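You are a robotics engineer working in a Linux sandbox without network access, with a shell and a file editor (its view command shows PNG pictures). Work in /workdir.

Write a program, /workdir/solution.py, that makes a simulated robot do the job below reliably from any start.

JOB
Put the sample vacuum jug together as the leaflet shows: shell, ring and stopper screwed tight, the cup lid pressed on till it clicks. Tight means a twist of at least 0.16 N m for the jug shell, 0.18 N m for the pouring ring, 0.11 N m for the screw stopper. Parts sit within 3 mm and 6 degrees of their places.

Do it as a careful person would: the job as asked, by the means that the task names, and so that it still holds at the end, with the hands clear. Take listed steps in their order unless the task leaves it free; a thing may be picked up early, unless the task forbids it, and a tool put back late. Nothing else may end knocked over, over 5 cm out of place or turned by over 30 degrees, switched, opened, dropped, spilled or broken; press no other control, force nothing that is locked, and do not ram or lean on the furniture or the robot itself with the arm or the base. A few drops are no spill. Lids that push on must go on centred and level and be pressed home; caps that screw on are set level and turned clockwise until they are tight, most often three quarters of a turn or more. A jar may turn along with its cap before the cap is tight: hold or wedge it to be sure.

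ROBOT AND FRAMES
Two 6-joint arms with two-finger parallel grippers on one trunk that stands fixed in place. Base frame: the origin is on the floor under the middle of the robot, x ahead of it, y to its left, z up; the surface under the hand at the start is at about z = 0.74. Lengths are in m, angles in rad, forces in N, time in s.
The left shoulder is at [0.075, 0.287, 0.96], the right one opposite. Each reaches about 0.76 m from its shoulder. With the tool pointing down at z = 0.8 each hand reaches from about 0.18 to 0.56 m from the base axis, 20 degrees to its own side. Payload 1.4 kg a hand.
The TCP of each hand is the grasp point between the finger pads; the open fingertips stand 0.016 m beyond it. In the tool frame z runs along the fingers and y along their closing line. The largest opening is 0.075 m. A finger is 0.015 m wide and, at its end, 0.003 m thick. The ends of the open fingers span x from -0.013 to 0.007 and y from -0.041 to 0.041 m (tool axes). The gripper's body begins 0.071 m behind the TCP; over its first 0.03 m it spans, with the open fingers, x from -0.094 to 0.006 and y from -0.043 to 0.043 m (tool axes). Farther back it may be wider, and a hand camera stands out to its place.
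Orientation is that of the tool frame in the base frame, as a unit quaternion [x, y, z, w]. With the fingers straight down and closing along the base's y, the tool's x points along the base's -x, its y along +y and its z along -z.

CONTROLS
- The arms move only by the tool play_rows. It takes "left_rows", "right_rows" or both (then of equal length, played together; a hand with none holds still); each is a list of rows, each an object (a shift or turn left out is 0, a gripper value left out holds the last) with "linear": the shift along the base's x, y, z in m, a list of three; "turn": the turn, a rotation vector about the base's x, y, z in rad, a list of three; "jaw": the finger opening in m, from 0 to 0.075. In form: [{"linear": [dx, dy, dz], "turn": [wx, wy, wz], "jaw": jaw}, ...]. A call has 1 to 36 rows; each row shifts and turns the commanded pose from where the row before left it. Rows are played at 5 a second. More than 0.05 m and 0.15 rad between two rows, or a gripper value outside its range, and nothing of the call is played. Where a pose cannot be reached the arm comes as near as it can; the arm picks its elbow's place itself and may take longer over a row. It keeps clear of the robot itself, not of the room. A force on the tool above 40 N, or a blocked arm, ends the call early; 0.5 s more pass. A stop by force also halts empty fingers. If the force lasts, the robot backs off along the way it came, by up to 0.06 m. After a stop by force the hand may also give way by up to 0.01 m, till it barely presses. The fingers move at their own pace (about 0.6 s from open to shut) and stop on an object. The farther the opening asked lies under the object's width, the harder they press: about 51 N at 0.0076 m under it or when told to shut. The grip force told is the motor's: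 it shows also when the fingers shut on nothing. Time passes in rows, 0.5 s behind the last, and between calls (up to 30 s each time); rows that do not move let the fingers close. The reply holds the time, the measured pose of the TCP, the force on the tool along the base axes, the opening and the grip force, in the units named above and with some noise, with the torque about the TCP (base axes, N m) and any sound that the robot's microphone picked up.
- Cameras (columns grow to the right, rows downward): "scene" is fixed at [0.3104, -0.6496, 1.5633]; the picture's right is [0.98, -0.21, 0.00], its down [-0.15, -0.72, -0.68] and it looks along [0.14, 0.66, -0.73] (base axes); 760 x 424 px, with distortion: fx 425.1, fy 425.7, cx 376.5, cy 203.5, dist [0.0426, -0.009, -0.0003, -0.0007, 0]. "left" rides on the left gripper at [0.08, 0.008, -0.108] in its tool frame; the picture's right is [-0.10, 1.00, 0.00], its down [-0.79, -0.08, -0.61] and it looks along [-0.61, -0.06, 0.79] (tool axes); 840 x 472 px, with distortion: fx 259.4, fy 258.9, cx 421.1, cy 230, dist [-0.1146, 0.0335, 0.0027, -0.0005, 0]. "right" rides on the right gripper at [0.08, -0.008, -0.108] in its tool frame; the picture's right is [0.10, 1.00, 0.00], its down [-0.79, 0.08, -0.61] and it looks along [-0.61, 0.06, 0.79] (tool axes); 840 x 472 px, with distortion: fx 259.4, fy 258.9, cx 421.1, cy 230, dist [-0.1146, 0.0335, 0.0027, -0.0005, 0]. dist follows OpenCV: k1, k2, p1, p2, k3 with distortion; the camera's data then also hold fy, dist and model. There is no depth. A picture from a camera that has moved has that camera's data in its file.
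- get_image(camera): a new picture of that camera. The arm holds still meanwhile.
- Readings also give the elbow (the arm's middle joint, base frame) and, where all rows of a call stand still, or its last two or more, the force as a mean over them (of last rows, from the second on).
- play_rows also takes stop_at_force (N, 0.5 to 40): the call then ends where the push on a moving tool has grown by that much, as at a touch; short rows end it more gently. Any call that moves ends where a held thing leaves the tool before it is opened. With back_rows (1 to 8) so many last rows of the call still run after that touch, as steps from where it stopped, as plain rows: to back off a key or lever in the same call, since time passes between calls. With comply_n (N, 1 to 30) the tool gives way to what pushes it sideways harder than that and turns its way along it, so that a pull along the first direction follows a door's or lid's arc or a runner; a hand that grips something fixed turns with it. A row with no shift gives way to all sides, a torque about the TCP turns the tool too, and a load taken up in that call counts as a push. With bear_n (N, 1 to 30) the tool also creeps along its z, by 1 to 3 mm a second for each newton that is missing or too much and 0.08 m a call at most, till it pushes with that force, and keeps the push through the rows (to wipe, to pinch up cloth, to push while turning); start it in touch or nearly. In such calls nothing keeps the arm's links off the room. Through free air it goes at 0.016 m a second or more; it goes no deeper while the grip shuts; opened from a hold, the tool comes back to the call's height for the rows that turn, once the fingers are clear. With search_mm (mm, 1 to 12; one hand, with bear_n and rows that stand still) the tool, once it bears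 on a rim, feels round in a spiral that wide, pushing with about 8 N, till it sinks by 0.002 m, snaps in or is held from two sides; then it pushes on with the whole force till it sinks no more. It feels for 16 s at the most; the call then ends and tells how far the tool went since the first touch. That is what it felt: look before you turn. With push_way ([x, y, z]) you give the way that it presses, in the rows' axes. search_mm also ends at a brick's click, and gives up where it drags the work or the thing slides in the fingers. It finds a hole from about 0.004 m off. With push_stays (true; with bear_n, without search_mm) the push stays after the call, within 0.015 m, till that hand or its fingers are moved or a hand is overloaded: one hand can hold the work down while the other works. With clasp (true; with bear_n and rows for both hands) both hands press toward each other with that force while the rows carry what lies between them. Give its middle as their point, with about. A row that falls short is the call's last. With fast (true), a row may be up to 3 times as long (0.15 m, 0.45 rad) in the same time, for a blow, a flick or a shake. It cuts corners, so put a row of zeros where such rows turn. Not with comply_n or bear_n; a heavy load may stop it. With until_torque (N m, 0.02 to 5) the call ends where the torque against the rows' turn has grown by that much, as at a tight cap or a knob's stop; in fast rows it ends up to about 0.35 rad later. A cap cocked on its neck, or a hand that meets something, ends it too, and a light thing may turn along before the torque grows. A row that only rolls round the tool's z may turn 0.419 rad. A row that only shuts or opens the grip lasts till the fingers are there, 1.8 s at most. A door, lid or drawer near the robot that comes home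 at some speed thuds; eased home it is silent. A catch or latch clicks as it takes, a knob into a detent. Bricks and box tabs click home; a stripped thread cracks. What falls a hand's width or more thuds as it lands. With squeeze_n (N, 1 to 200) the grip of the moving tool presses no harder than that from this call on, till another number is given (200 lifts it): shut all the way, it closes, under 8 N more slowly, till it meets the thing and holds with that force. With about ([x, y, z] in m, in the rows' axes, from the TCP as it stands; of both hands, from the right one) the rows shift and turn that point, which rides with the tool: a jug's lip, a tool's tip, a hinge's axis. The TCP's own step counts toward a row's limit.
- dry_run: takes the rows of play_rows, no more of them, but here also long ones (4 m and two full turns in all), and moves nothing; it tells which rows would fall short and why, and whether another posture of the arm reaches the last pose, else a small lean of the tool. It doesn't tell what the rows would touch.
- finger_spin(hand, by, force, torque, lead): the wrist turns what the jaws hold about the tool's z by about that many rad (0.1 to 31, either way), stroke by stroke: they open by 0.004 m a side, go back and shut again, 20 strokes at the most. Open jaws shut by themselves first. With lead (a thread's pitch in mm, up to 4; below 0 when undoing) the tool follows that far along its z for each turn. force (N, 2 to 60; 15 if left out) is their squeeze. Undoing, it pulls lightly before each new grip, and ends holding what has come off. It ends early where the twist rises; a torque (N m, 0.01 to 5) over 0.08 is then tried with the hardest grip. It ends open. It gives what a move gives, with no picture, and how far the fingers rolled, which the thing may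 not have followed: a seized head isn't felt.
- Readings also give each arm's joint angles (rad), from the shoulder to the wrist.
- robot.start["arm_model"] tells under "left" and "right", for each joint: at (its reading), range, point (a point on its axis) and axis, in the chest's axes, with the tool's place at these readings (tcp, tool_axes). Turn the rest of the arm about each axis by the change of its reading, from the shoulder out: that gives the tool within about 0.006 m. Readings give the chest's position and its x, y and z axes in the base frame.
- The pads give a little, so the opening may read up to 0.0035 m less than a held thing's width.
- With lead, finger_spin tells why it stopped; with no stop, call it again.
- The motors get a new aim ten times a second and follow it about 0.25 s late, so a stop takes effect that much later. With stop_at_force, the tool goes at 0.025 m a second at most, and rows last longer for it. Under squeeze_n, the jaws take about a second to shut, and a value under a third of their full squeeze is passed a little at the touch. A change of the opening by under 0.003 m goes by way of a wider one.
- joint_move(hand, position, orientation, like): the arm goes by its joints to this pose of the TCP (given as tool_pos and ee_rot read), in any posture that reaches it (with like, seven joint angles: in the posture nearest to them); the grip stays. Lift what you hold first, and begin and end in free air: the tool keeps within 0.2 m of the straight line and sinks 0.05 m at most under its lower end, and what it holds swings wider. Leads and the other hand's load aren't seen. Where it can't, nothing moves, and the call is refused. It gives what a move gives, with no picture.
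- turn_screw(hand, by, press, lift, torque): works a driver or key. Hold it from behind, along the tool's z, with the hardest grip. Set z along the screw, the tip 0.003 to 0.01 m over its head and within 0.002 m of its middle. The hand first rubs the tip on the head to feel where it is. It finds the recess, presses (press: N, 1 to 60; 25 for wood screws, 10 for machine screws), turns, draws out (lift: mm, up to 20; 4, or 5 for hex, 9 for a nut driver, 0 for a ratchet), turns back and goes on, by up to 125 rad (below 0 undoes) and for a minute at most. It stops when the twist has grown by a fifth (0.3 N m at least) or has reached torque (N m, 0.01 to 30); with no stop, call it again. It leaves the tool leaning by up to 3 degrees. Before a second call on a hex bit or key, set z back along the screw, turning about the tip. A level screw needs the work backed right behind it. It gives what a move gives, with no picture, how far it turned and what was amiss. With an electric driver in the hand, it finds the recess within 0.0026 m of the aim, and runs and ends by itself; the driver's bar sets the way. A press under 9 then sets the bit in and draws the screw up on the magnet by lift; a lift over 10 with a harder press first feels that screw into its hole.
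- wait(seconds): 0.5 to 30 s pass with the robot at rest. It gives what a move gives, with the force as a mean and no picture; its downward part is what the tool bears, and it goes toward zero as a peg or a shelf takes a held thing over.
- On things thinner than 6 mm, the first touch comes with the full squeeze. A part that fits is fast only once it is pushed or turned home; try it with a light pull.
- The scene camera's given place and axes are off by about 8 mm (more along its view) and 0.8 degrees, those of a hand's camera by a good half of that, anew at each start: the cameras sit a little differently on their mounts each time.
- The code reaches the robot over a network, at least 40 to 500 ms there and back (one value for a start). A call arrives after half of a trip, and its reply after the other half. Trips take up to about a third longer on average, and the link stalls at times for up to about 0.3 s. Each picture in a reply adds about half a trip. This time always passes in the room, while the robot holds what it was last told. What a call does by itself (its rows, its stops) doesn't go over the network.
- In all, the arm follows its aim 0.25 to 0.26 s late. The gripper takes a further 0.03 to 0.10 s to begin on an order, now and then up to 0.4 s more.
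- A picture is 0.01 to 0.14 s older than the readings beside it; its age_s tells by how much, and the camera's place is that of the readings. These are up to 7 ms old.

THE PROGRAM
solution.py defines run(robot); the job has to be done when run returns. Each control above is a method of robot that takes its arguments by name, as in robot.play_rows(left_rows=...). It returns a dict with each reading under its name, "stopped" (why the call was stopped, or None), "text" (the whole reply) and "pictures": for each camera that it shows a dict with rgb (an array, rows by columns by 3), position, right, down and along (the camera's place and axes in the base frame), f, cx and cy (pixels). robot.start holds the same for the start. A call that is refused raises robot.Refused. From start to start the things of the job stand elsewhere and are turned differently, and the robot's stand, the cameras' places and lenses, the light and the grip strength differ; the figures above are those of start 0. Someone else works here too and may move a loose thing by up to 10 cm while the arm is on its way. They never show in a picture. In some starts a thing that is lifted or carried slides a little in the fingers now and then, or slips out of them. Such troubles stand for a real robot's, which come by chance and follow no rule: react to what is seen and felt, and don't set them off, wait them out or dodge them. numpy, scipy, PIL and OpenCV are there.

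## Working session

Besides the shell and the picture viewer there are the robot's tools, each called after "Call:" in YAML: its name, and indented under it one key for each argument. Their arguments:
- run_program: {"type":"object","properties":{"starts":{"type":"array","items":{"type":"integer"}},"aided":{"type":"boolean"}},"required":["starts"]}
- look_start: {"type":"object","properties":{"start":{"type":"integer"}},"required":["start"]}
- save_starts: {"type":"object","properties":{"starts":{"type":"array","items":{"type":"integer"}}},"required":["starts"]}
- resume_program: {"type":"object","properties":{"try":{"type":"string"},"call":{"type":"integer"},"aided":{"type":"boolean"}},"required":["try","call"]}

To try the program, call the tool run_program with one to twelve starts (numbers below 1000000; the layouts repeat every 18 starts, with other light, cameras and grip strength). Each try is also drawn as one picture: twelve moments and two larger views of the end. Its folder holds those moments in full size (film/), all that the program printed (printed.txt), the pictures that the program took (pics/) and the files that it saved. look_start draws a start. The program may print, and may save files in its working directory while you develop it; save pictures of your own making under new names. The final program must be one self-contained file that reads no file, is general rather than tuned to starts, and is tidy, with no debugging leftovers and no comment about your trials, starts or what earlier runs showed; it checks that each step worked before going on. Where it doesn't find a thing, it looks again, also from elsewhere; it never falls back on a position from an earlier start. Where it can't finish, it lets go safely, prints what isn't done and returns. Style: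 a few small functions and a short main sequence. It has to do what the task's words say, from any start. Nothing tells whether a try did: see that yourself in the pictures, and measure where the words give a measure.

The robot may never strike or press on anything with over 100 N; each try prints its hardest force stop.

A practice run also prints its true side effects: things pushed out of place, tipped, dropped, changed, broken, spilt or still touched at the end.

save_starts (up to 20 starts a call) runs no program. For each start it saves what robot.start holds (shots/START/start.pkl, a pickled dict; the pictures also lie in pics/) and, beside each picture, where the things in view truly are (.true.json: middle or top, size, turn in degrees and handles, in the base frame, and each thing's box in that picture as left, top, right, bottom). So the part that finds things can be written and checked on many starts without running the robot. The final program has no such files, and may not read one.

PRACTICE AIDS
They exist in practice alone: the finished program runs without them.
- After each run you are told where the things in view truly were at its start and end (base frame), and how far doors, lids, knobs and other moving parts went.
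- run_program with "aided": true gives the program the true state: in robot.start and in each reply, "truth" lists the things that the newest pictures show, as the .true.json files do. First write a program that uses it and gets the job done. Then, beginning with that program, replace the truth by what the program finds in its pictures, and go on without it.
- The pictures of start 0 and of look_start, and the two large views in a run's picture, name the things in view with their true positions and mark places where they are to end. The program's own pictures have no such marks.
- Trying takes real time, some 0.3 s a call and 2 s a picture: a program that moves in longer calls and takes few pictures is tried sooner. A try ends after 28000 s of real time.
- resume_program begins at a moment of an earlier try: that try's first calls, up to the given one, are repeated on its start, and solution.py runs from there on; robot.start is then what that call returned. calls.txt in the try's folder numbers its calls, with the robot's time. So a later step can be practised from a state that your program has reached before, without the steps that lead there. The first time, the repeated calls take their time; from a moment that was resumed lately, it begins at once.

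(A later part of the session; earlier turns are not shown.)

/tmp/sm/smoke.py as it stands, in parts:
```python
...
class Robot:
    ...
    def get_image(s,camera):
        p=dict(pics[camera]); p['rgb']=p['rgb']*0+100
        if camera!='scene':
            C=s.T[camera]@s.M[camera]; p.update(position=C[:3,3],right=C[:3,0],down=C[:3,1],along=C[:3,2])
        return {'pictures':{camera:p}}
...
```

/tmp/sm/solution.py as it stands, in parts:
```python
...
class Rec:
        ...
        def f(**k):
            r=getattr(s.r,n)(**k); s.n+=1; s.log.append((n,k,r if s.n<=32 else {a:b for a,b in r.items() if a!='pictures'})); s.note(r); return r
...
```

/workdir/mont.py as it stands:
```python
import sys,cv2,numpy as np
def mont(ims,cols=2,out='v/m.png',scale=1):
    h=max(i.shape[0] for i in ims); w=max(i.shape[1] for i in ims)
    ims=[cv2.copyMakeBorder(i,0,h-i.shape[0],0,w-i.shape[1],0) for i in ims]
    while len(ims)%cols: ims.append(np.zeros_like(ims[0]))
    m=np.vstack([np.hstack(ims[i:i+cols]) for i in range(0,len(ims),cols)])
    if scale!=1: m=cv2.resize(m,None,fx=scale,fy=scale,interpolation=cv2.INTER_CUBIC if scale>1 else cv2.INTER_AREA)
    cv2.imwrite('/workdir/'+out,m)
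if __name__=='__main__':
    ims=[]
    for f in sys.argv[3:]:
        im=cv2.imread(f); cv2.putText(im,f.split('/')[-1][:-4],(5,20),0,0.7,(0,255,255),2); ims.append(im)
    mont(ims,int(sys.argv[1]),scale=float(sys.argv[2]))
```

View /workdir/v/m.png

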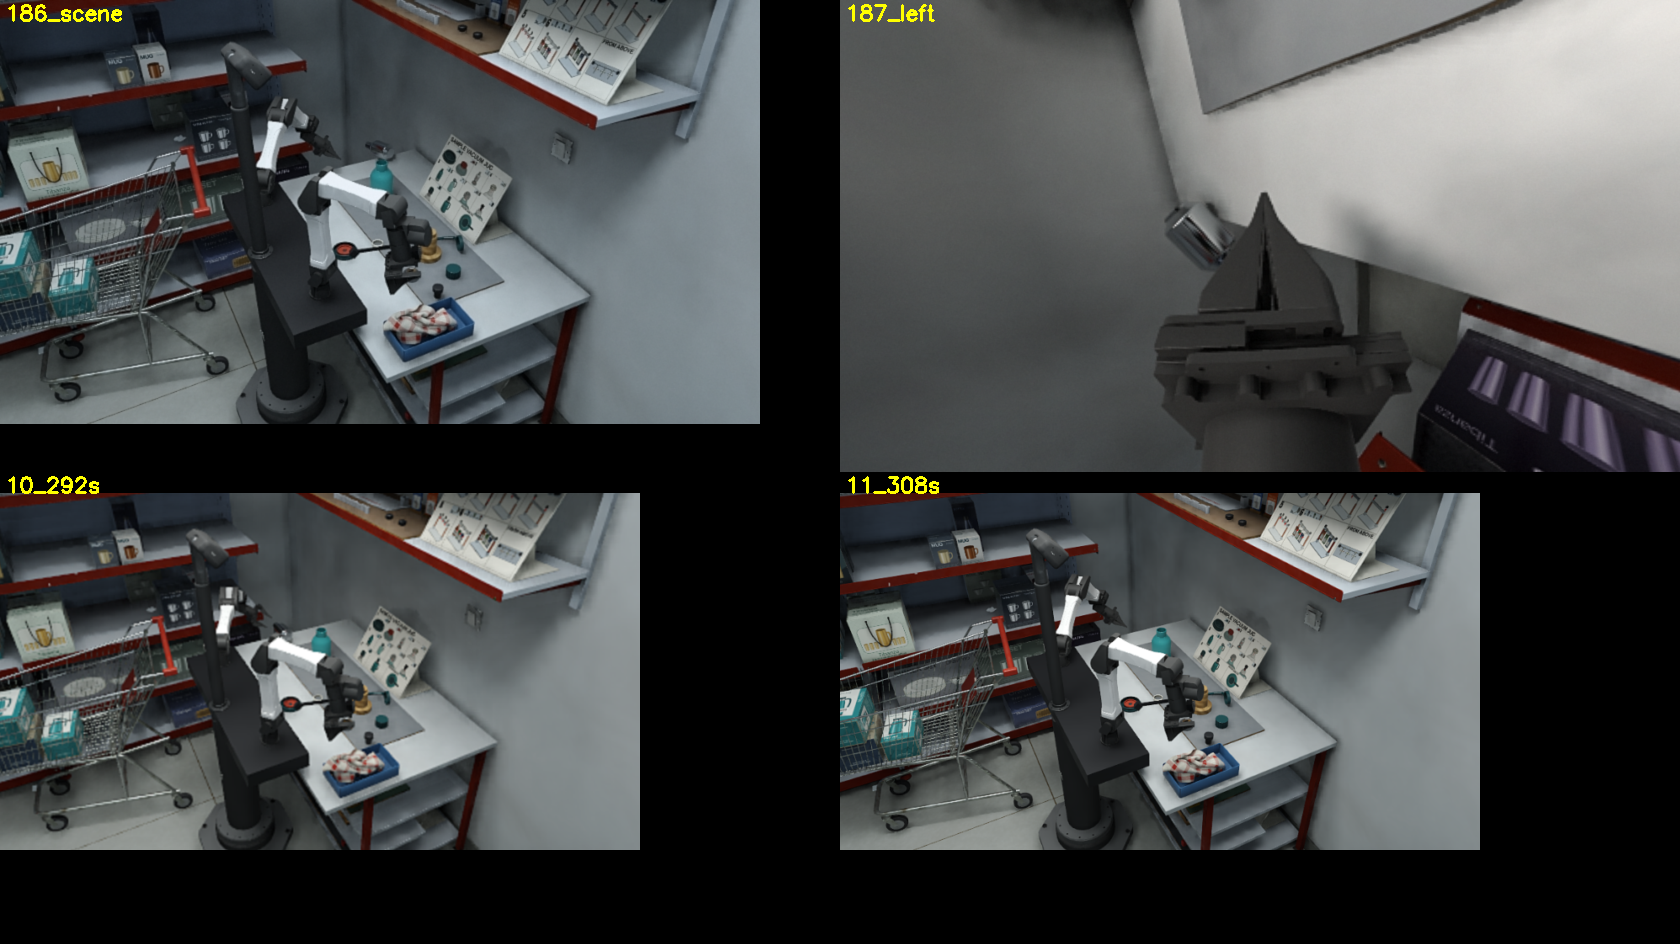

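```bash
cd /workdir && R=runs/025_start142 && grep -n "wait" $R/calls.txt; python3 - <<'E'
import re,os
R='/workdir/runs/025_start142'
calls=[l.split() for l in open(R+'/calls.txt')]
pics=sorted((int(f.split('_')[0]),f) for f in os.listdir(R+'/pics') if f.endswith('png') and not f.startswith('000'))
imgs=[c for c in calls if c[3]=='get_image']
print(len(pics),len(imgs))
m={int(c[0]):p[1] for c,p in zip(imgs,pics)}
for i,c in enumerate(calls):
    if c[3]=='wait':
        print('---')
        for d in calls[max(0,i-26):i+10]: print(' '.join(d), m.get(int(d[0]),''), end='; ')
        print()
E
```

```text
192:192 351.8 s wait
498:498 886.0 s wait
549:549 999.6 s wait
839:839 1445.3 s wait
155 155
---
166 317.8 s play_rows ; 167 318.8 s play_rows ; 168 319.7 s play_rows ; 169 320.7 s play_rows ; 170 321.6 s play_rows ; 171 322.6 s play_rows ; 172 323.5 s play_rows ; 173 324.5 s play_rows ; 174 325.4 s play_rows ; 175 326.3 s play_rows ; 176 327.3 s play_rows ; 177 328.2 s play_rows ; 178 329.2 s play_rows ; 179 330.1 s play_rows ; 180 331.1 s play_rows ; 181 332.0 s play_rows ; 182 332.9 s play_rows ; 183 333.9 s play_rows ; 184 335.0 s play_rows ; 185 336.7 s play_rows ; 186 337.9 s play_rows ; 187 339.2 s play_rows ; 188 339.4 s get_image 218_left.png; 189 343.9 s play_rows ; 190 349.6 s play_rows ; 191 349.9 s get_image 221_right.png; 192 351.8 s wait ; 193 353.0 s play_rows ; 194 357.7 s play_rows ; 195 359.9 s play_rows ; 196 360.1 s get_image 227_left.png; 197 362.4 s play_rows ; 198 362.6 s get_image 229_left.png; 199 365.3 s play_rows ; 200 365.5 s get_image 231_left.png; 201 368.8 s play_rows ; 
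---
472 844.5 s play_rows ; 473 845.5 s play_rows ; 474 846.4 s play_rows ; 475 847.3 s play_rows ; 476 848.3 s play_rows ; 477 849.2 s play_rows ; 478 850.1 s play_rows ; 479 851.1 s play_rows ; 480 852.0 s play_rows ; 481 853.8 s play_rows ; 482 854.9 s play_rows ; 483 856.6 s play_rows ; 484 856.8 s get_image 530_right.png; 485 863.8 s play_rows ; 486 869.3 s play_rows ; 487 869.5 s get_image 533_right.png; 488 870.9 s play_rows ; 489 871.9 s play_rows ; 490 872.8 s play_rows ; 491 873.9 s play_rows ; 492 874.9 s play_rows ; 493 875.8 s play_rows ; 494 877.5 s play_rows ; 495 879.2 s play_rows ; 496 879.4 s get_image 542_right.png; 497 884.3 s play_rows ; 498 886.0 s wait ; 499 887.2 s play_rows ; 500 888.1 s play_rows ; 501 889.7 s play_rows ; 502 891.1 s play_rows ; 503 892.5 s play_rows ; 504 896.5 s play_rows ; 505 898.6 s play_rows ; 506 898.8 s get_image 553_left.png; 507 901.1 s play_rows ; 
---
523 927.7 s get_image 570_right.png; 524 930.2 s play_rows ; 525 930.4 s get_image 572_right.png; 526 933.7 s play_rows ; 527 934.0 s get_image 574_right.png; 528 938.1 s play_rows ; 529 938.3 s get_image 576_right.png; 530 941.6 s play_rows ; 531 941.9 s get_image 578_right.png; 532 945.1 s play_rows ; 533 945.4 s get_image 580_right.png; 534 949.2 s play_rows ; 535 978.7 s play_rows ; 536 979.0 s get_image 584_right.png; 537 980.4 s play_rows ; 538 981.3 s play_rows ; 539 982.4 s play_rows ; 540 983.3 s play_rows ; 541 984.5 s play_rows ; 542 985.4 s play_rows ; 543 986.3 s play_rows ; 544 987.3 s play_rows ; 545 988.9 s play_rows ; 546 990.7 s play_rows ; 547 990.9 s get_image 595_right.png; 548 997.8 s play_rows ; 549 999.6 s wait ; 550 1000.7 s play_rows ; 551 1001.7 s play_rows ; 552 1003.2 s play_rows ; 553 1004.6 s play_rows ; 554 1006.0 s play_rows ; 555 1010.0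 s play_rows ; 556 1012.1 s play_rows ; 557 1012.4 s get_image 606_left.png; 558 1014.6 s play_rows ; 
---
813 1419.0 s play_rows ; 814 1419.9 s play_rows ; 815 1420.8 s play_rows ; 816 1421.8 s play_rows ; 817 1422.7 s play_rows ; 818 1423.7 s play_rows ; 819 1424.6 s play_rows ; 820 1425.6 s play_rows ; 821 1427.1 s play_rows ; 822 1427.3 s get_image 877_left.png; 823 1428.9 s play_rows ; 824 1429.9 s play_rows ; 825 1430.9 s play_rows ; 826 1431.8 s play_rows ; 827 1432.8 s play_rows ; 828 1433.7 s play_rows ; 829 1434.6 s play_rows ; 830 1435.6 s play_rows ; 831 1436.5 s play_rows ; 832 1437.5 s play_rows ; 833 1438.4 s play_rows ; 834 1439.4 s play_rows ; 835 1440.3 s play_rows ; 836 1441.2 s play_rows ; 837 1442.2 s play_rows ; 838 1443.5 s play_rows ; 839 1445.3 s wait ; 840 1446.2 s play_rows ; 841 1447.9 s play_rows ; 842 1449.1 s play_rows ; 843 1450.4 s play_rows ; 844 1454.4 s play_rows ; 845 1455.6 s play_rows ; 846 1457.7 s play_rows ; 847 1458.0 s get_image 903_left.png; 848 1460.2 s play_rows ; 
```

View /workdir/runs/025_start142/film.png

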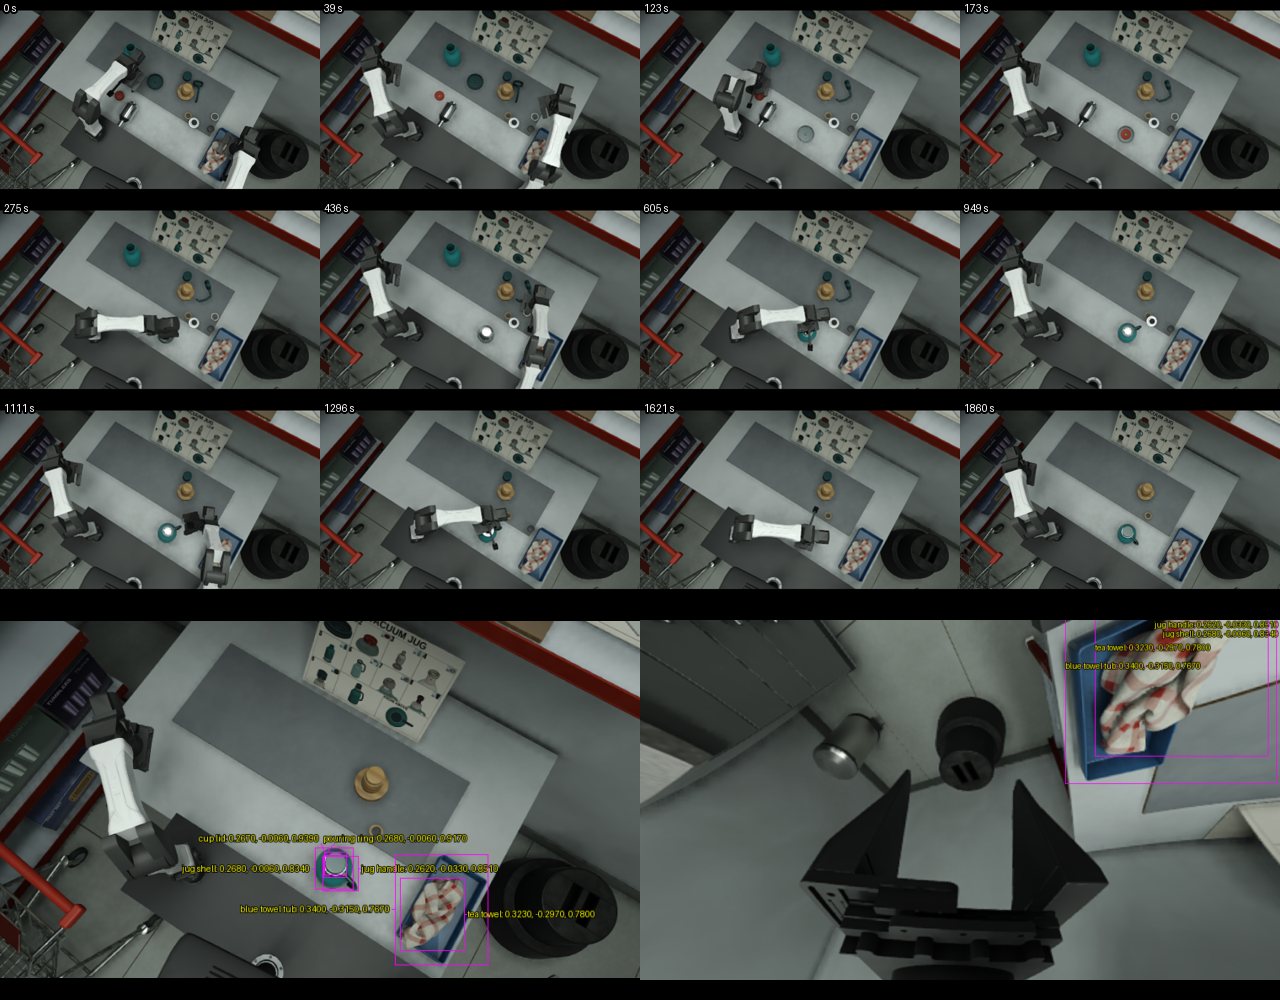

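```bash
cd /workdir && R=runs/025_start142 && python3 - <<'E'
import re,os
R='/workdir/runs/025_start142'
calls=[l.split() for l in open(R+'/calls.txt')]
pics=sorted((int(f.split('_')[0]),f) for f in os.listdir(R+'/pics') if f.endswith('png') and not f.startswith('000'))
imgs=[c for c in calls if c[3]=='get_image']
for c,p in zip(imgs,pics):
    if int(c[0])>640: print(c[0],c[1],p[1],end=' | ')
E
```

```text
663 1206.5 715_left.png | 691 1248.4 744_left.png | 720 1291.2 773_left.png | 747 1326.7 801_left.png | 750 1341.3 804_right.png | 762 1354.0 816_right.png | 764 1364.3 818_right.png | 770 1370.0 825_right.png | 804 1403.2 859_right.png | 807 1412.6 862_left.png | 822 1427.3 877_left.png | 847 1458.0 903_left.png | 849 1460.5 905_left.png | 851 1463.2 907_left.png | 853 1466.7 909_left.png | 855 1471.0 911_left.png | 857 1474.5 913_left.png | 859 1478.1 915_left.png | 862 1484.4 918_right.png | 864 1486.9 920_right.png | 866 1489.6 922_right.png | 868 1493.1 924_right.png | 870 1497.4 926_right.png | 872 1500.9 928_right.png | 874 1504.4 930_right.png | 877 1540.0 934_left.png | 884 1547.1 941_left.png | 913 1589.8 970_left.png | 941 1631.7 999_left.png | 971 1675.3 1029_left.png | 994 1704.8 1052_left.png | 997 1746.8 1056_left.png | 1006 1756.8 1065_left.png | 1008 1764.9 1067_left.png | 1014 1770.7 1073_left.png | 1027 1790.5 1086_right.png | 1029 1795.9 1088_right.png | 1031 1801.5 1090_left.png | 1058 1831.3 1118_left.png | 1061 1840.7 1121_left.png | 1072 1852.6 1132_left.png | 
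```

```bash
cd /workdir && P=runs/025_start142/pics && python3 mont.py 2 0.9 $P/862_left.png $P/877_left.png $P/934_left.png $P/941_left.png $P/1052_left.png $P/1132_left.png
cat > solution.py <<'E'
def run(robot):
    print(robot.start["text"])
    print([t for t in robot.start.get("truth", []) if "towel" not in str(t)])
    robot.get_image(camera="scene")
    robot.get_image(camera="left")
E
```

```text
(no output)
```

View /workdir/v/m.png

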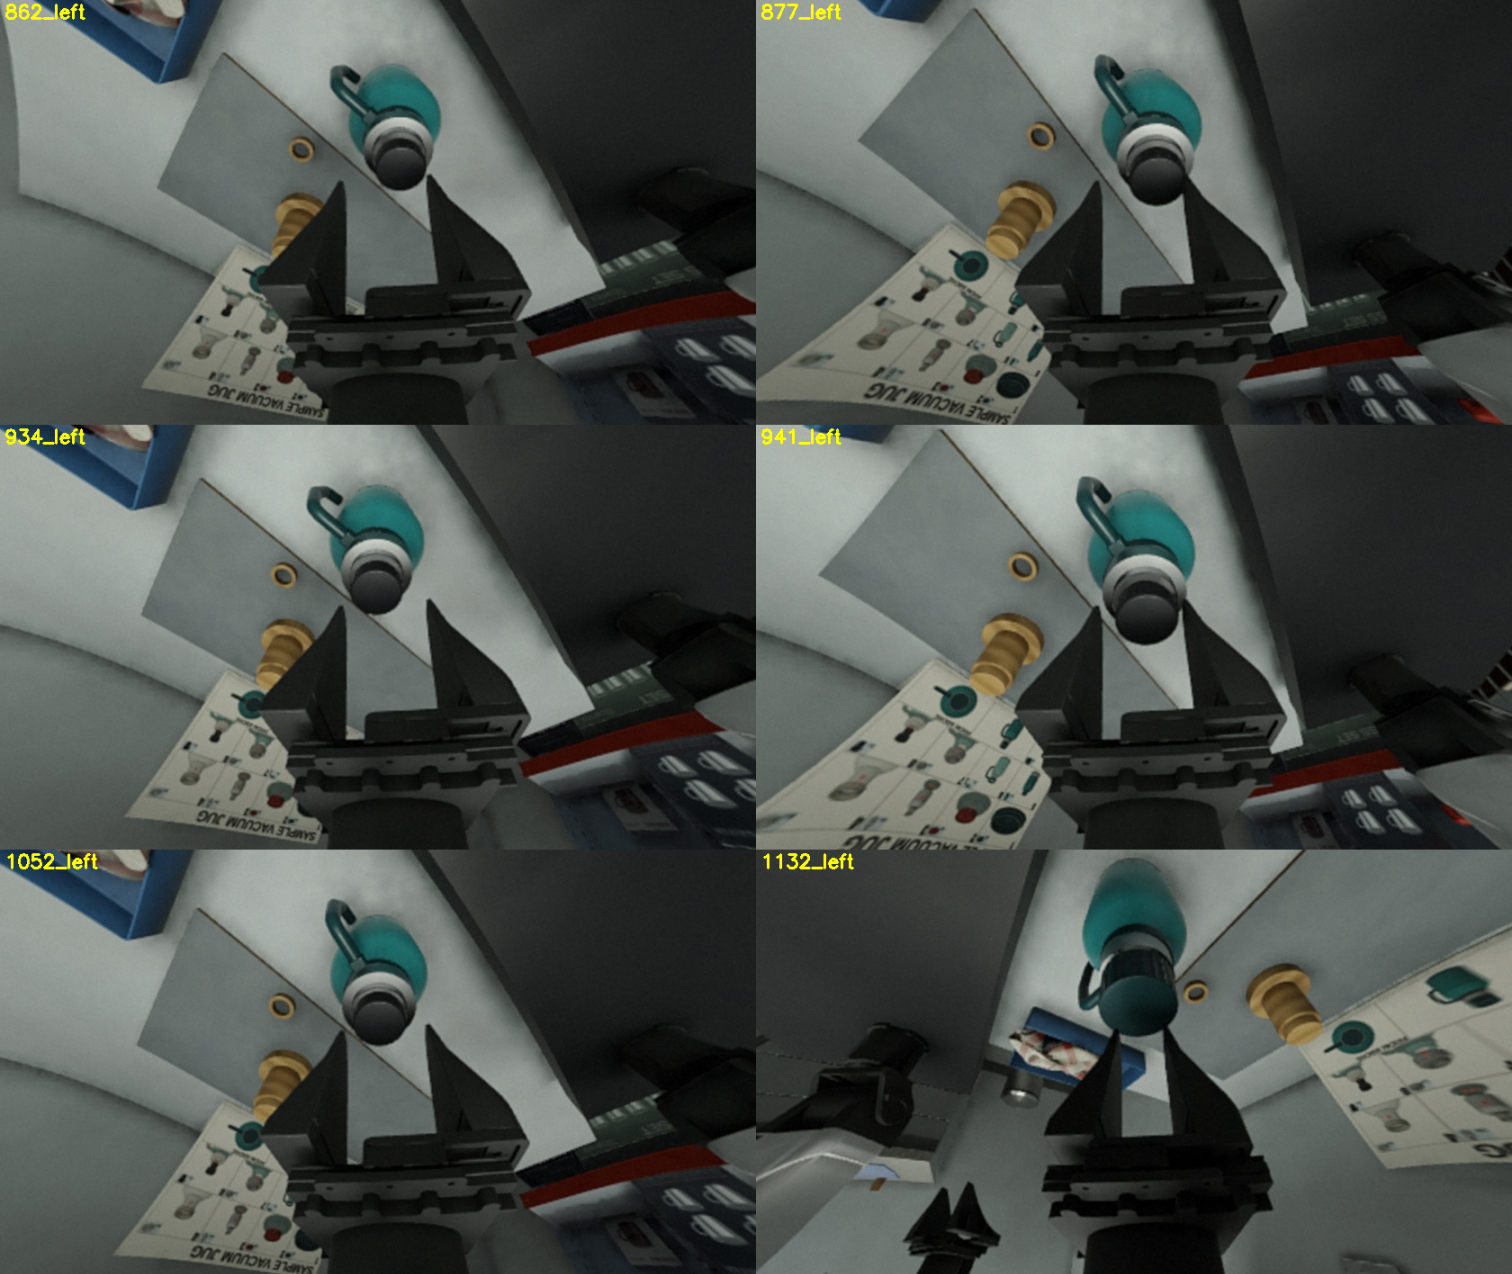

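```bash
cd /workdir && cp tidy_v1.py solution.py
```

```text
(no output)
```

```bash
cd /workdir && cmp solution.py tidy_v1.py && for d in runs/020_* runs/022_* runs/023_*; do s=${d##*start}; python3 - "$d" $s <<'E'
import sys,re
d,s=sys.argv[1],int(sys.argv[2])
last=None; out=[]; liner=[]
for l in open(d+'/printed.txt'):
    m=re.search(r'pick (\w+) (\w+) width (\S+) tilt (\S+)',l)
    if m:
        last=m.group(1)
        if last=='liner': liner.append(m.group(4))
    if l.startswith('Trouble') and ('left the tool' in l or 'no longer' in l): out.append(last)
print(d[5:],'layout',s%18,'slips',out,'liner picks',liner)
E
done; grep -c -E "left the tool|no longer" runs/024_*/printed.txt runs/025_*/printed.txt | grep -v ":0"; grep -h "measure liner" runs/02[023]_start{96,102,106,114,120,124}/printed.txt 2>/dev/null | cut -c1-170
```

```text
020_start100 layout 10 slips [] liner picks []
020_start101 layout 11 slips [None] liner picks []
020_start90 layout 0 slips [] liner picks []
020_start91 layout 1 slips [] liner picks []
020_start92 layout 2 slips [] liner picks []
020_start93 layout 3 slips [] liner picks []
020_start94 layout 4 slips [] liner picks []
020_start95 layout 5 slips [] liner picks []
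020_start96 layout 6 slips [None] liner picks []
020_start97 layout 7 slips [] liner picks []
020_start98 layout 8 slips [] liner picks []
020_start99 layout 9 slips [] liner picks []
022_start102 layout 12 slips [] liner picks []
022_start103 layout 13 slips [None] liner picks []
022_start104 layout 14 slips [None, None] liner picks []
022_start105 layout 15 slips [] liner picks []
022_start106 layout 16 slips [] liner picks []
022_start107 layout 17 slips [] liner picks []
022_start108 layout 0 slips [None, None, None, None, None] liner picks []
022_start109 layout 1 slips [] liner picks []
022_start110 layout 2 slips [] liner picks []
022_start111 layout 3 slips [None] liner picks []
022_start112 layout 4 slips [None] liner picks []
022_start113 layout 5 slips [] liner picks []
023_start114 layout 6 slips [] liner picks []
023_start115 layout 7 slips [] liner picks []
023_start116 layout 8 slips [None, None] liner picks []
023_start117 layout 9 slips [] liner picks []
023_start118 layout 10 slips [] liner picks []
023_start119 layout 11 slips [] liner picks []
023_start120 layout 12 slips [] liner picks []
023_start121 layout 13 slips [None] liner picks []
023_start122 layout 14 slips [None] liner picks []
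023_start123 layout 15 slips [] liner picks []
023_start124 layout 16 slips [] liner picks []
023_start127 layout 1 slips [None, None, None] liner picks []
runs/024_start126/printed.txt:2
runs/024_start135/printed.txt:1
runs/024_start138/printed.txt:1
runs/025_start142/printed.txt:2
runs/025_start90210/printed.txt:1
```

```bash
cd /workdir && python3 - <<'E'
import os,cv2,sys
sys.path.insert(0,'/workdir')
from mont import mont
ims=[]
for s in [137,139,140,141,142,145,7311,20458,31337,48802,65019]:
    R=f'runs/025_start{s}/pics'
    f=max((f for f in os.listdir(R) if f.endswith('png')),key=lambda f:int(f.split('_')[0]))
    im=cv2.imread(R+'/'+f)[0:330,210:630].copy(); cv2.putText(im,f'{s} {f[:-4]}',(5,20),0,0.6,(0,255,255),2); ims.append(im)
mont(ims,4)
E
```

```text
(no output)
```

View /workdir/v/m.png

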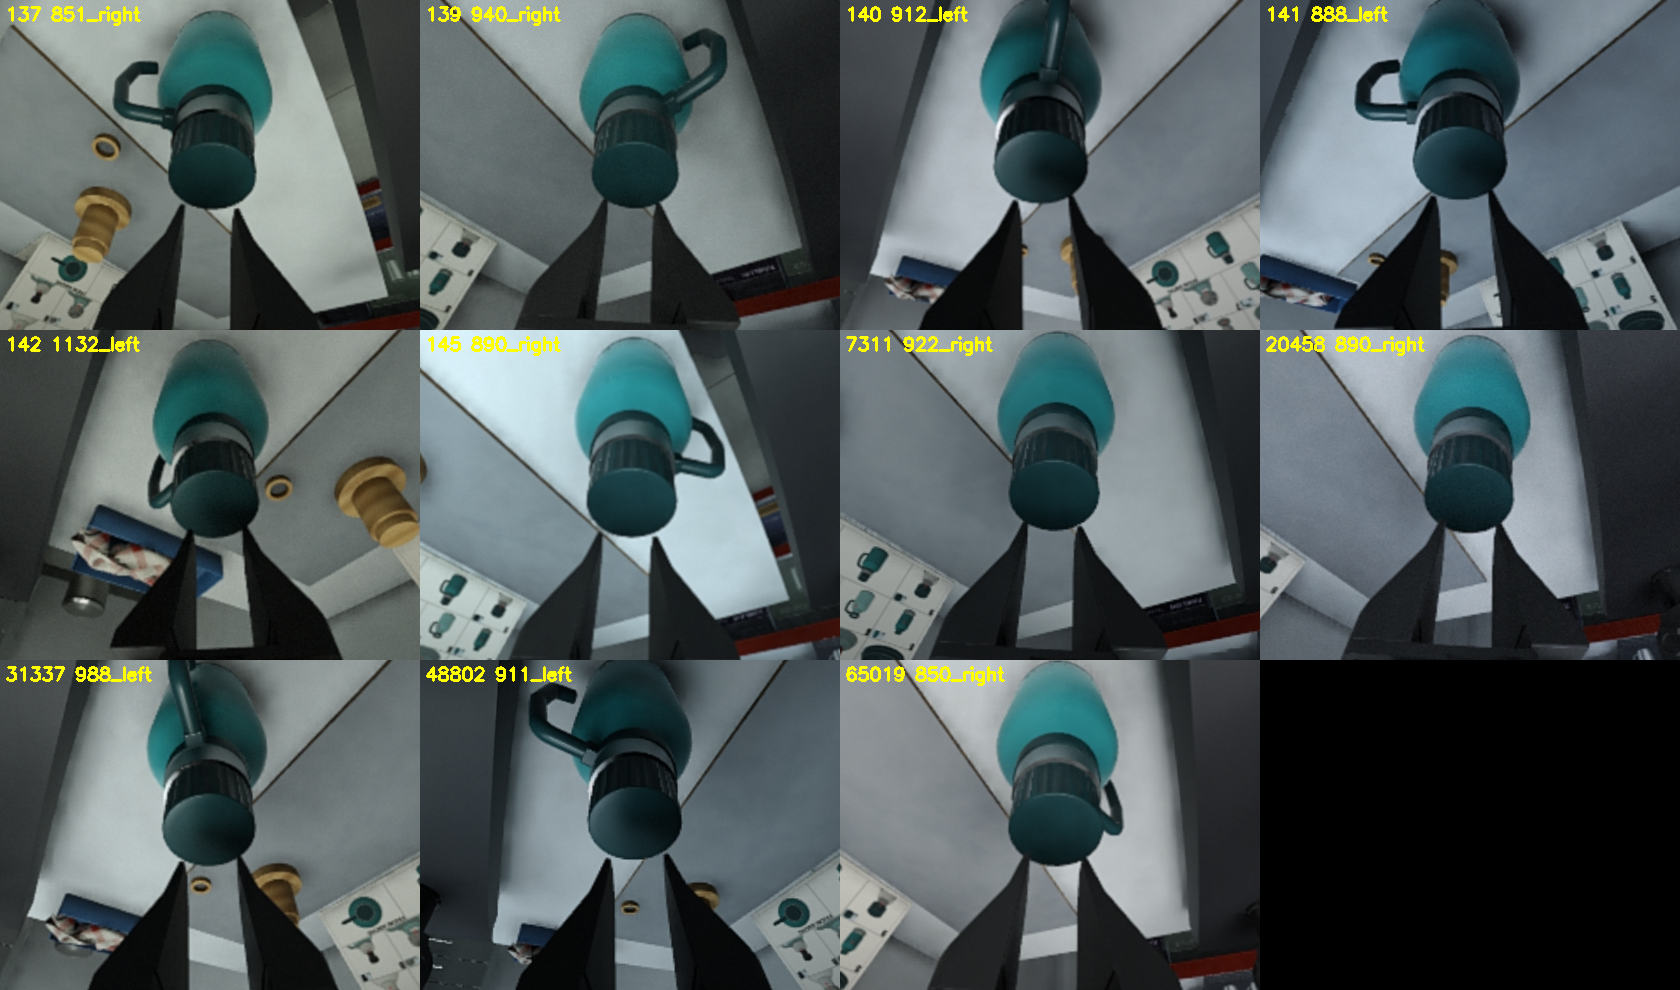

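```bash
cd /workdir && ls runs/023_start114; L=$(ls runs/023_start114 | grep -i log | head -1); for d in runs/020_* runs/022_* runs/023_*; do s=${d##*start}; python3 - "$d" $s $L <<'E'
import sys,re
d,s=sys.argv[1],int(sys.argv[2])
last=None; out=[]; liner=[]
for l in open(d+'/'+sys.argv[3]):
    m=re.search(r'pick (\w+) (\w+) width (\S+) tilt (\S+)',l)
    if m:
        last=m.group(1)
        if last=='liner': liner.append(m.group(4))
    if 'TROUBLE' in l and ('left the tool' in l or 'no longer' in l): out.append(last)
if out or s%18 in (6,12,16): print(d[5:],'layout',s%18,'slips',out,'liner picks',liner)
E
done; for s in 96 102 106 114 120 124; do echo $s; grep -h "measure liner" runs/02[023]_start$s/$L | cut -c1-150; done
```

```text
calls.txt
ck_base_on.pkl
ck_cup_fast.pkl
ck_cup_on.pkl
ck_cushion_on.pkl
ck_handle_on.pkl
ck_liner_on.pkl
ck_ring_fast.pkl
ck_ring_on.pkl
ck_seal_on.pkl
ck_shell_fast.pkl
ck_shell_on.pkl
ck_stock0.pkl
ck_stock1.pkl
ck_stock2.pkl
ck_stopper_fast.pkl
ck_stopper_on.pkl
ck_trouble0.pkl
ck_trouble1.pkl
film
film.png
keep
out.txt
pics
printed.txt
rec.pkl
solution.py
96
102
106
114
120
124Traceback (most recent call last):
  File "<stdin>", line 4, in <module>
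IndexError: list index out of range
Traceback (most recent call last):
  File "<stdin>", line 4, in <module>
IndexError: list index out of range
Traceback (most recent call last):
  File "<stdin>", line 4, in <module>
IndexError: list index out of range
Traceback (most recent call last):
  File "<stdin>", line 4, in <module>
IndexError: list index out of range
Traceback (most recent call last):
  File "<stdin>", line 4, in <module>
IndexError: list index out of range
Traceback (most recent call last):
  File "<stdin>", line 4, in <module>
IndexError: list index out of range
Traceback (most recent call last):
  File "<stdin>", line 4, in <module>
IndexError: list index out of range
Traceback (most recent call last):
  File "<stdin>", line 4, in <module>
IndexError: list index out of range
Traceback (most recent call last):
  File "<stdin>", line 4, in <module>
IndexError: list index out of range
Traceback (most recent call last):
  File "<stdin>", line 4, in <module>
IndexError: list index out of range
Traceback (most recent call last):
  File "<stdin>", line 4, in <module>
IndexError: list index out of range
Traceback (most recent call last):
  File "<stdin>", line 4, in <module>
IndexError: list index out of range
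Traceback (most recent call last):
  File "<stdin>", line 4, in <module>
IndexError: list index out of range
Traceback (most recent call last):
  File "<stdin>", line 4, in <module>
IndexError: list index out of range
Traceback (most recent call last):
  File "<stdin>", line 4, in <module>
IndexError: list index out of range
Traceback (most recent call last):
  File "<stdin>", line 4, in <module>
IndexError: list index out of range
Traceback (most recent call last):
  File "<stdin>", line 4, in <module>
IndexError: list index out of range
Traceback (most recent call last):
  File "<stdin>", line 4, in <module>
IndexError: list index out of range
Traceback (most recent call last):
  File "<stdin>", line 4, in <module>
IndexError: list index out of range
Traceback (most recent call last):
  File "<stdin>", line 4, in <module>
IndexError: list index out of range
Traceback (most recent call last):
  File "<stdin>", line 4, in <module>
IndexError: list index out of range
Traceback (most recent call last):
  File "<stdin>", line 4, in <module>
IndexError: list index out of range
Traceback (most recent call last):
  File "<stdin>", line 4, in <module>
IndexError: list index out of range
Traceback (most recent call last):
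  File "<stdin>", line 4, in <module>
IndexError: list index out of range
Traceback (most recent call last):
  File "<stdin>", line 4, in <module>
IndexError: list index out of range
Traceback (most recent call last):
  File "<stdin>", line 4, in <module>
IndexError: list index out of range
Traceback (most recent call last):
  File "<stdin>", line 4, in <module>
IndexError: list index out of range
Traceback (most recent call last):
  File "<stdin>", line 4, in <module>
IndexError: list index out of range
Traceback (most recent call last):
  File "<stdin>", line 4, in <module>
IndexError: list index out of range
Traceback (most recent call last):
  File "<stdin>", line 4, in <module>
IndexError: list index out of range
Traceback (most recent call last):
  File "<stdin>", line 4, in <module>
IndexError: list index out of range
Traceback (most recent call last):
  File "<stdin>", line 4, in <module>
IndexError: list index out of range
Traceback (most recent call last):
  File "<stdin>", line 4, in <module>
IndexError: list index out of range
Traceback (most recent call last):
  File "<stdin>", line 4, in <module>
IndexError: list index out of range
Traceback (most recent call last):
  File "<stdin>", line 4, in <module>
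IndexError: list index out of range
Traceback (most recent call last):
  File "<stdin>", line 4, in <module>
IndexError: list index out of range
grep: runs/020_start96/: Is a directory
grep: runs/022_start102/: Is a directory
grep: runs/022_start106/: Is a directory
grep: runs/023_start114/: Is a directory
grep: runs/023_start120/: Is a directory
grep: runs/023_start124/: Is a directory
```

```bash
cd /workdir && python3 - <<'E'
import os,cv2,sys
sys.path.insert(0,'/workdir')
from mont import mont
ims=[]
for run in ['024_start126','024_start135','024_start138','025_start142']:
    R='runs/'+run
    calls=[l.split() for l in open(R+'/calls.txt')]
    pics=sorted((int(f.split('_')[0]),f) for f in os.listdir(R+'/pics') if f.endswith('png') and not f.startswith('000'))
    imgs=[int(c[0]) for c in calls if c[3]=='get_image']
    waits=[int(c[0]) for c in calls if c[3]=='wait']
    troubles=[l for l in open(R+'/printed.txt') if l.startswith('Trouble')]
    for w,t in zip(waits,troubles):
        if 'left the tool' in t or 'no longer' in t:
            i=max(k for k,c in enumerate(imgs) if c<w)
            im=cv2.imread(R+'/pics/'+pics[i][1])[0:330,210:630].copy(); cv2.putText(im,f'{run[9:]} {pics[i][1][:-4]}',(5,20),0,0.6,(0,255,255),2); ims.append(im)
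mont(ims,3)
E
```

```text
(no output)
```

View /workdir/v/m.png

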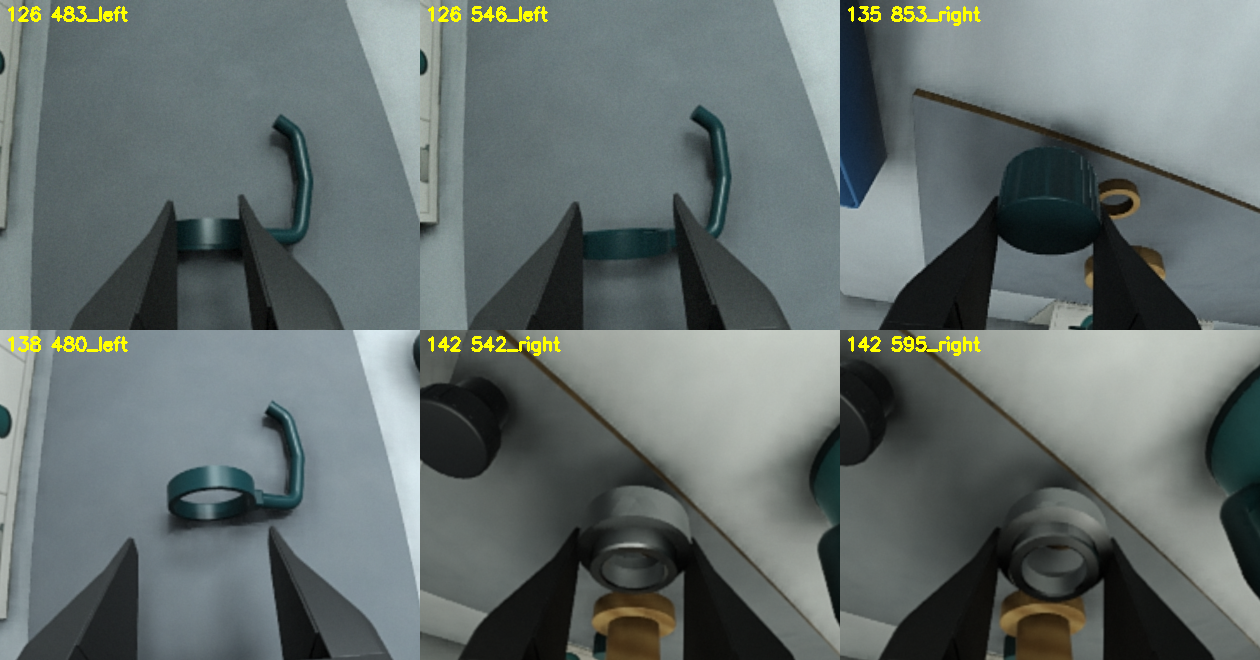

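```bash
cd /workdir && python3 - <<'E'
import glob,re,collections
picks=collections.Counter(); slips=collections.Counter()
for d in sorted(glob.glob('runs/02[023]_start*')):
    s=int(d.split('start')[1]); last=None; out=[]; liner=[]
    for l in open(d+'/out.txt'):
        m=re.search(r'pick (\w+) (\w+) width (\S+) tilt (\S+)',l)
        if m:
            last=m.group(1)
            if last=='liner': liner.append(m.group(4))
        if ' closed ' in l and last: picks[last]+=1; cur=last; last=None
        if 'TROUBLE' in l and ('left the tool' in l or 'no longer' in l): out.append(cur); slips[cur]+=1
    if out or s%18 in (6,12,16): print(d[5:],'layout',s%18,'slips',out,'liner picks',liner)
print(picks,slips)
E
for s in 96 102 106 114 120 124; do echo $s; grep -h "measure liner" runs/02[023]_start$s/out.txt | cut -c1-130; done
```

```text
020_start101 layout 11 slips ['cup'] liner picks ['38']
020_start96 layout 6 slips ['cushion'] liner picks ['39', '36', '47']
022_start102 layout 12 slips [] liner picks ['60']
022_start103 layout 13 slips ['ring'] liner picks ['32']
022_start104 layout 14 slips ['cushion', 'cup'] liner picks ['28']
022_start106 layout 16 slips [] liner picks ['37', '34', '29', '31', '32', '49']
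022_start108 layout 0 slips ['seal', 'handle', 'handle', 'handle', 'ring'] liner picks ['35']
022_start111 layout 3 slips ['ring'] liner picks ['26']
022_start112 layout 4 slips ['cup'] liner picks ['43']
023_start114 layout 6 slips [] liner picks ['37', '52']
023_start116 layout 8 slips ['liner', 'handle'] liner picks ['18', '20']
023_start120 layout 12 slips [] liner picks ['57']
023_start121 layout 13 slips ['liner'] liner picks ['35', '36']
023_start122 layout 14 slips ['liner'] liner picks ['27', '29']
023_start124 layout 16 slips [] liner picks ['28', '50']
023_start127 layout 1 slips ['cushion', 'shell', 'cup'] liner picks ['40']
Counter({'handle': 61, 'liner': 45, 'cushion': 39, 'shell': 39, 'ring': 39, 'cup': 38, 'seal': 37, 'base': 36, 'stopper': 35}) Counter({'cup': 4, 'handle': 4, 'cushion': 3, 'ring': 3, 'liner': 3, 'seal': 1, 'shell': 1})
96
[159]  measure liner 0.03 [0. 0. 0. 0. 0. 0.] off truth [ -7.458 -13.6     6.451] lean 90.8/88 age 0
[161]  measure liner 0.23 [ 6.081  0.939 -1.332  0.481 -0.049  1.677] off truth [-7.457  3.341 34.988] lean 90.7/70 age 0
[219]  measure liner 0.54 [1.372 0.905 0.249 1.31  0.03  0.234] off truth [ 0.255 -1.005 -0.246] lean 88.3/89 age 0
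[227]  measure liner 0.56 [-0.188  2.767 -0.476  0.948  0.219 -0.059] off truth [ 0.303 -1.361  0.424] lean 2.6/3 age 0
[239]  measure liner 0.51 [ 1.808 -1.155  0.867 -0.563 -0.516 -0.127] off truth [ 0.631 -0.963 -0.092] lean 0.6/1 age 0
102
[148]  measure liner 0.33 [-1.811 -2.878  1.216 -0.695 -0.103 -1.279] off truth [ 2.9   -0.848  1.023] lean 90.6/91 age 0
[156]  measure liner 0.47 [-1.717  3.312 -0.191  1.188  0.515 -0.074] off truth [-1.241 -1.58  -0.202] lean 4.4/5 age 0
[169]  measure liner 0.54 [-0.542 -0.783 -0.333 -0.336  0.036  0.016] off truth [-0.681 -1.134 -1.523] lean 0.7/1 age 0
106
[262]  measure liner 0.03 [0. 0. 0. 0. 0. 0.] off truth [-3.738 -1.142 -0.812] lean 90.8/92 age 0
[264]  measure liner 0.43 [ 0.295 -2.059 -0.262  0.592  0.191 -0.592] off truth [-2.796  1.42   0.614] lean 89.0/91 age 0
[290]  measure liner 0.67 [ 0.618  3.747  2.561 -0.16   0.005  0.178] off truth [-1.008  0.133 -0.213] lean 88.0/88 age 0
[298]  measure liner 0.6 [-1.376  1.702 -0.501  0.466  0.34   0.   ] off truth [-1.182 -1.243  1.187] lean 2.6/3 age 0
[310]  measure liner 0.56 [ 0.002 -0.219  0.799 -0.093 -0.    -0.002] off truth [-1.22  -0.982  0.944] lean 0.1/1 age 0
114
[121]  measure liner 0.32 [ 4.041 -0.881 12.644  1.357 -3.766 -1.019] off truth [-2.143 -2.954  6.429] lean 94.7/93 age 0
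[123]  measure liner 0.26 [-3.728  3.608 -2.287  0.514  0.022 -1.296] off truth [-1.957  2.11  32.513] lean 89.4/70 age 0
[143]  measure liner 0.66 [ 0.142  1.631  0.318  0.18  -0.032  0.189] off truth [ 0.692 -0.22   1.262] lean 90.1/90 age 0
[151]  measure liner 0.63 [-0.668 -1.05  -0.383 -0.434  0.156  0.031] off truth [ 1.015 -0.491  0.985] lean 1.9/2 age 0
[164]  measure liner 0.62 [ 1.278  0.792  0.805  0.209 -0.262 -0.044] off truth [1.295 0.331 0.377] lean 0.3/0 age 0
120
[142]  measure liner 0.38 [ 0.225 -2.111  1.533 -0.547 -0.406 -1.096] off truth [ 2.198 -1.285  1.413] lean 89.8/89 age 0
[150]  measure liner 0.56 [-1.142  2.282 -1.033  0.714  0.248 -0.072] off truth [-0.797 -1.636 -1.   ] lean 3.8/5 age 0
[162]  measure liner 0.56 [ 0.67  -1.328  0.094 -0.574 -0.347  0.001] off truth [-0.962 -0.555 -1.991] lean 0.6/1 age 0
124
[114]  measure liner 0.03 [0. 0. 0. 0. 0. 0.] off truth [-2.978 -2.263 -0.231] lean 91.2/91 age 0
[116]  measure liner 0.58 [ 3.48  -2.114 -1.304  0.666  0.094  0.101] off truth [-0.524  0.3   -0.435] lean 88.5/89 age 0
[138]  measure liner 0.61 [ 1.4    1.458 -1.907  1.259 -0.039  0.638] off truth [-0.46  -0.863 -0.616] lean 88.8/89 age 0
[146]  measure liner 0.54 [-0.4    2.219 -0.524  0.716  0.015 -0.03 ] off truth [-1.201 -1.942  0.839] lean 2.7/3 age 0
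[159]  measure liner 0.54 [-0.524 -1.271  0.834 -0.33   0.078  0.058] off truth [-1.893 -1.691  1.396] lean 0.3/0 age 0
```

```bash
cd /workdir && cmp solution.py runs/025_start137/solution.py && cmp solution.py runs/024_start125/solution.py && echo "solution.py is the file that ran in both batches" && cat $(ls runs/024_*/printed.txt runs/025_*/printed.txt | grep -v 90210) | sed -E 's/row [0-9]+//; s/(left|right) (arm|hand)/\2/g; s/the (handle|shell|stopper|seal|cup|ring|liner|cushion) /the PART /' | cut -c1-110 | sort | uniq -c | sort -rn
```

```text
solution.py is the file that ran in both batches
     23 The jug is put together.
     16 Trouble: the PART is not where it was.
      6 Trouble: the arm was stopped: stopped in  (hand): the held thing left the tool; the commanded pose is now the 
      2 Trouble: the PART has not stayed where it was put.
      1 Trouble: the fingers have not shut on the seal.
      1 Trouble: the fingers have not shut on the cushion.
      1 Trouble: the arm was stopped: stopped in  (hand): the force on the tool passed its limit at 40 N (the readings
      1 Trouble: the PART does not sit on the jug.
```

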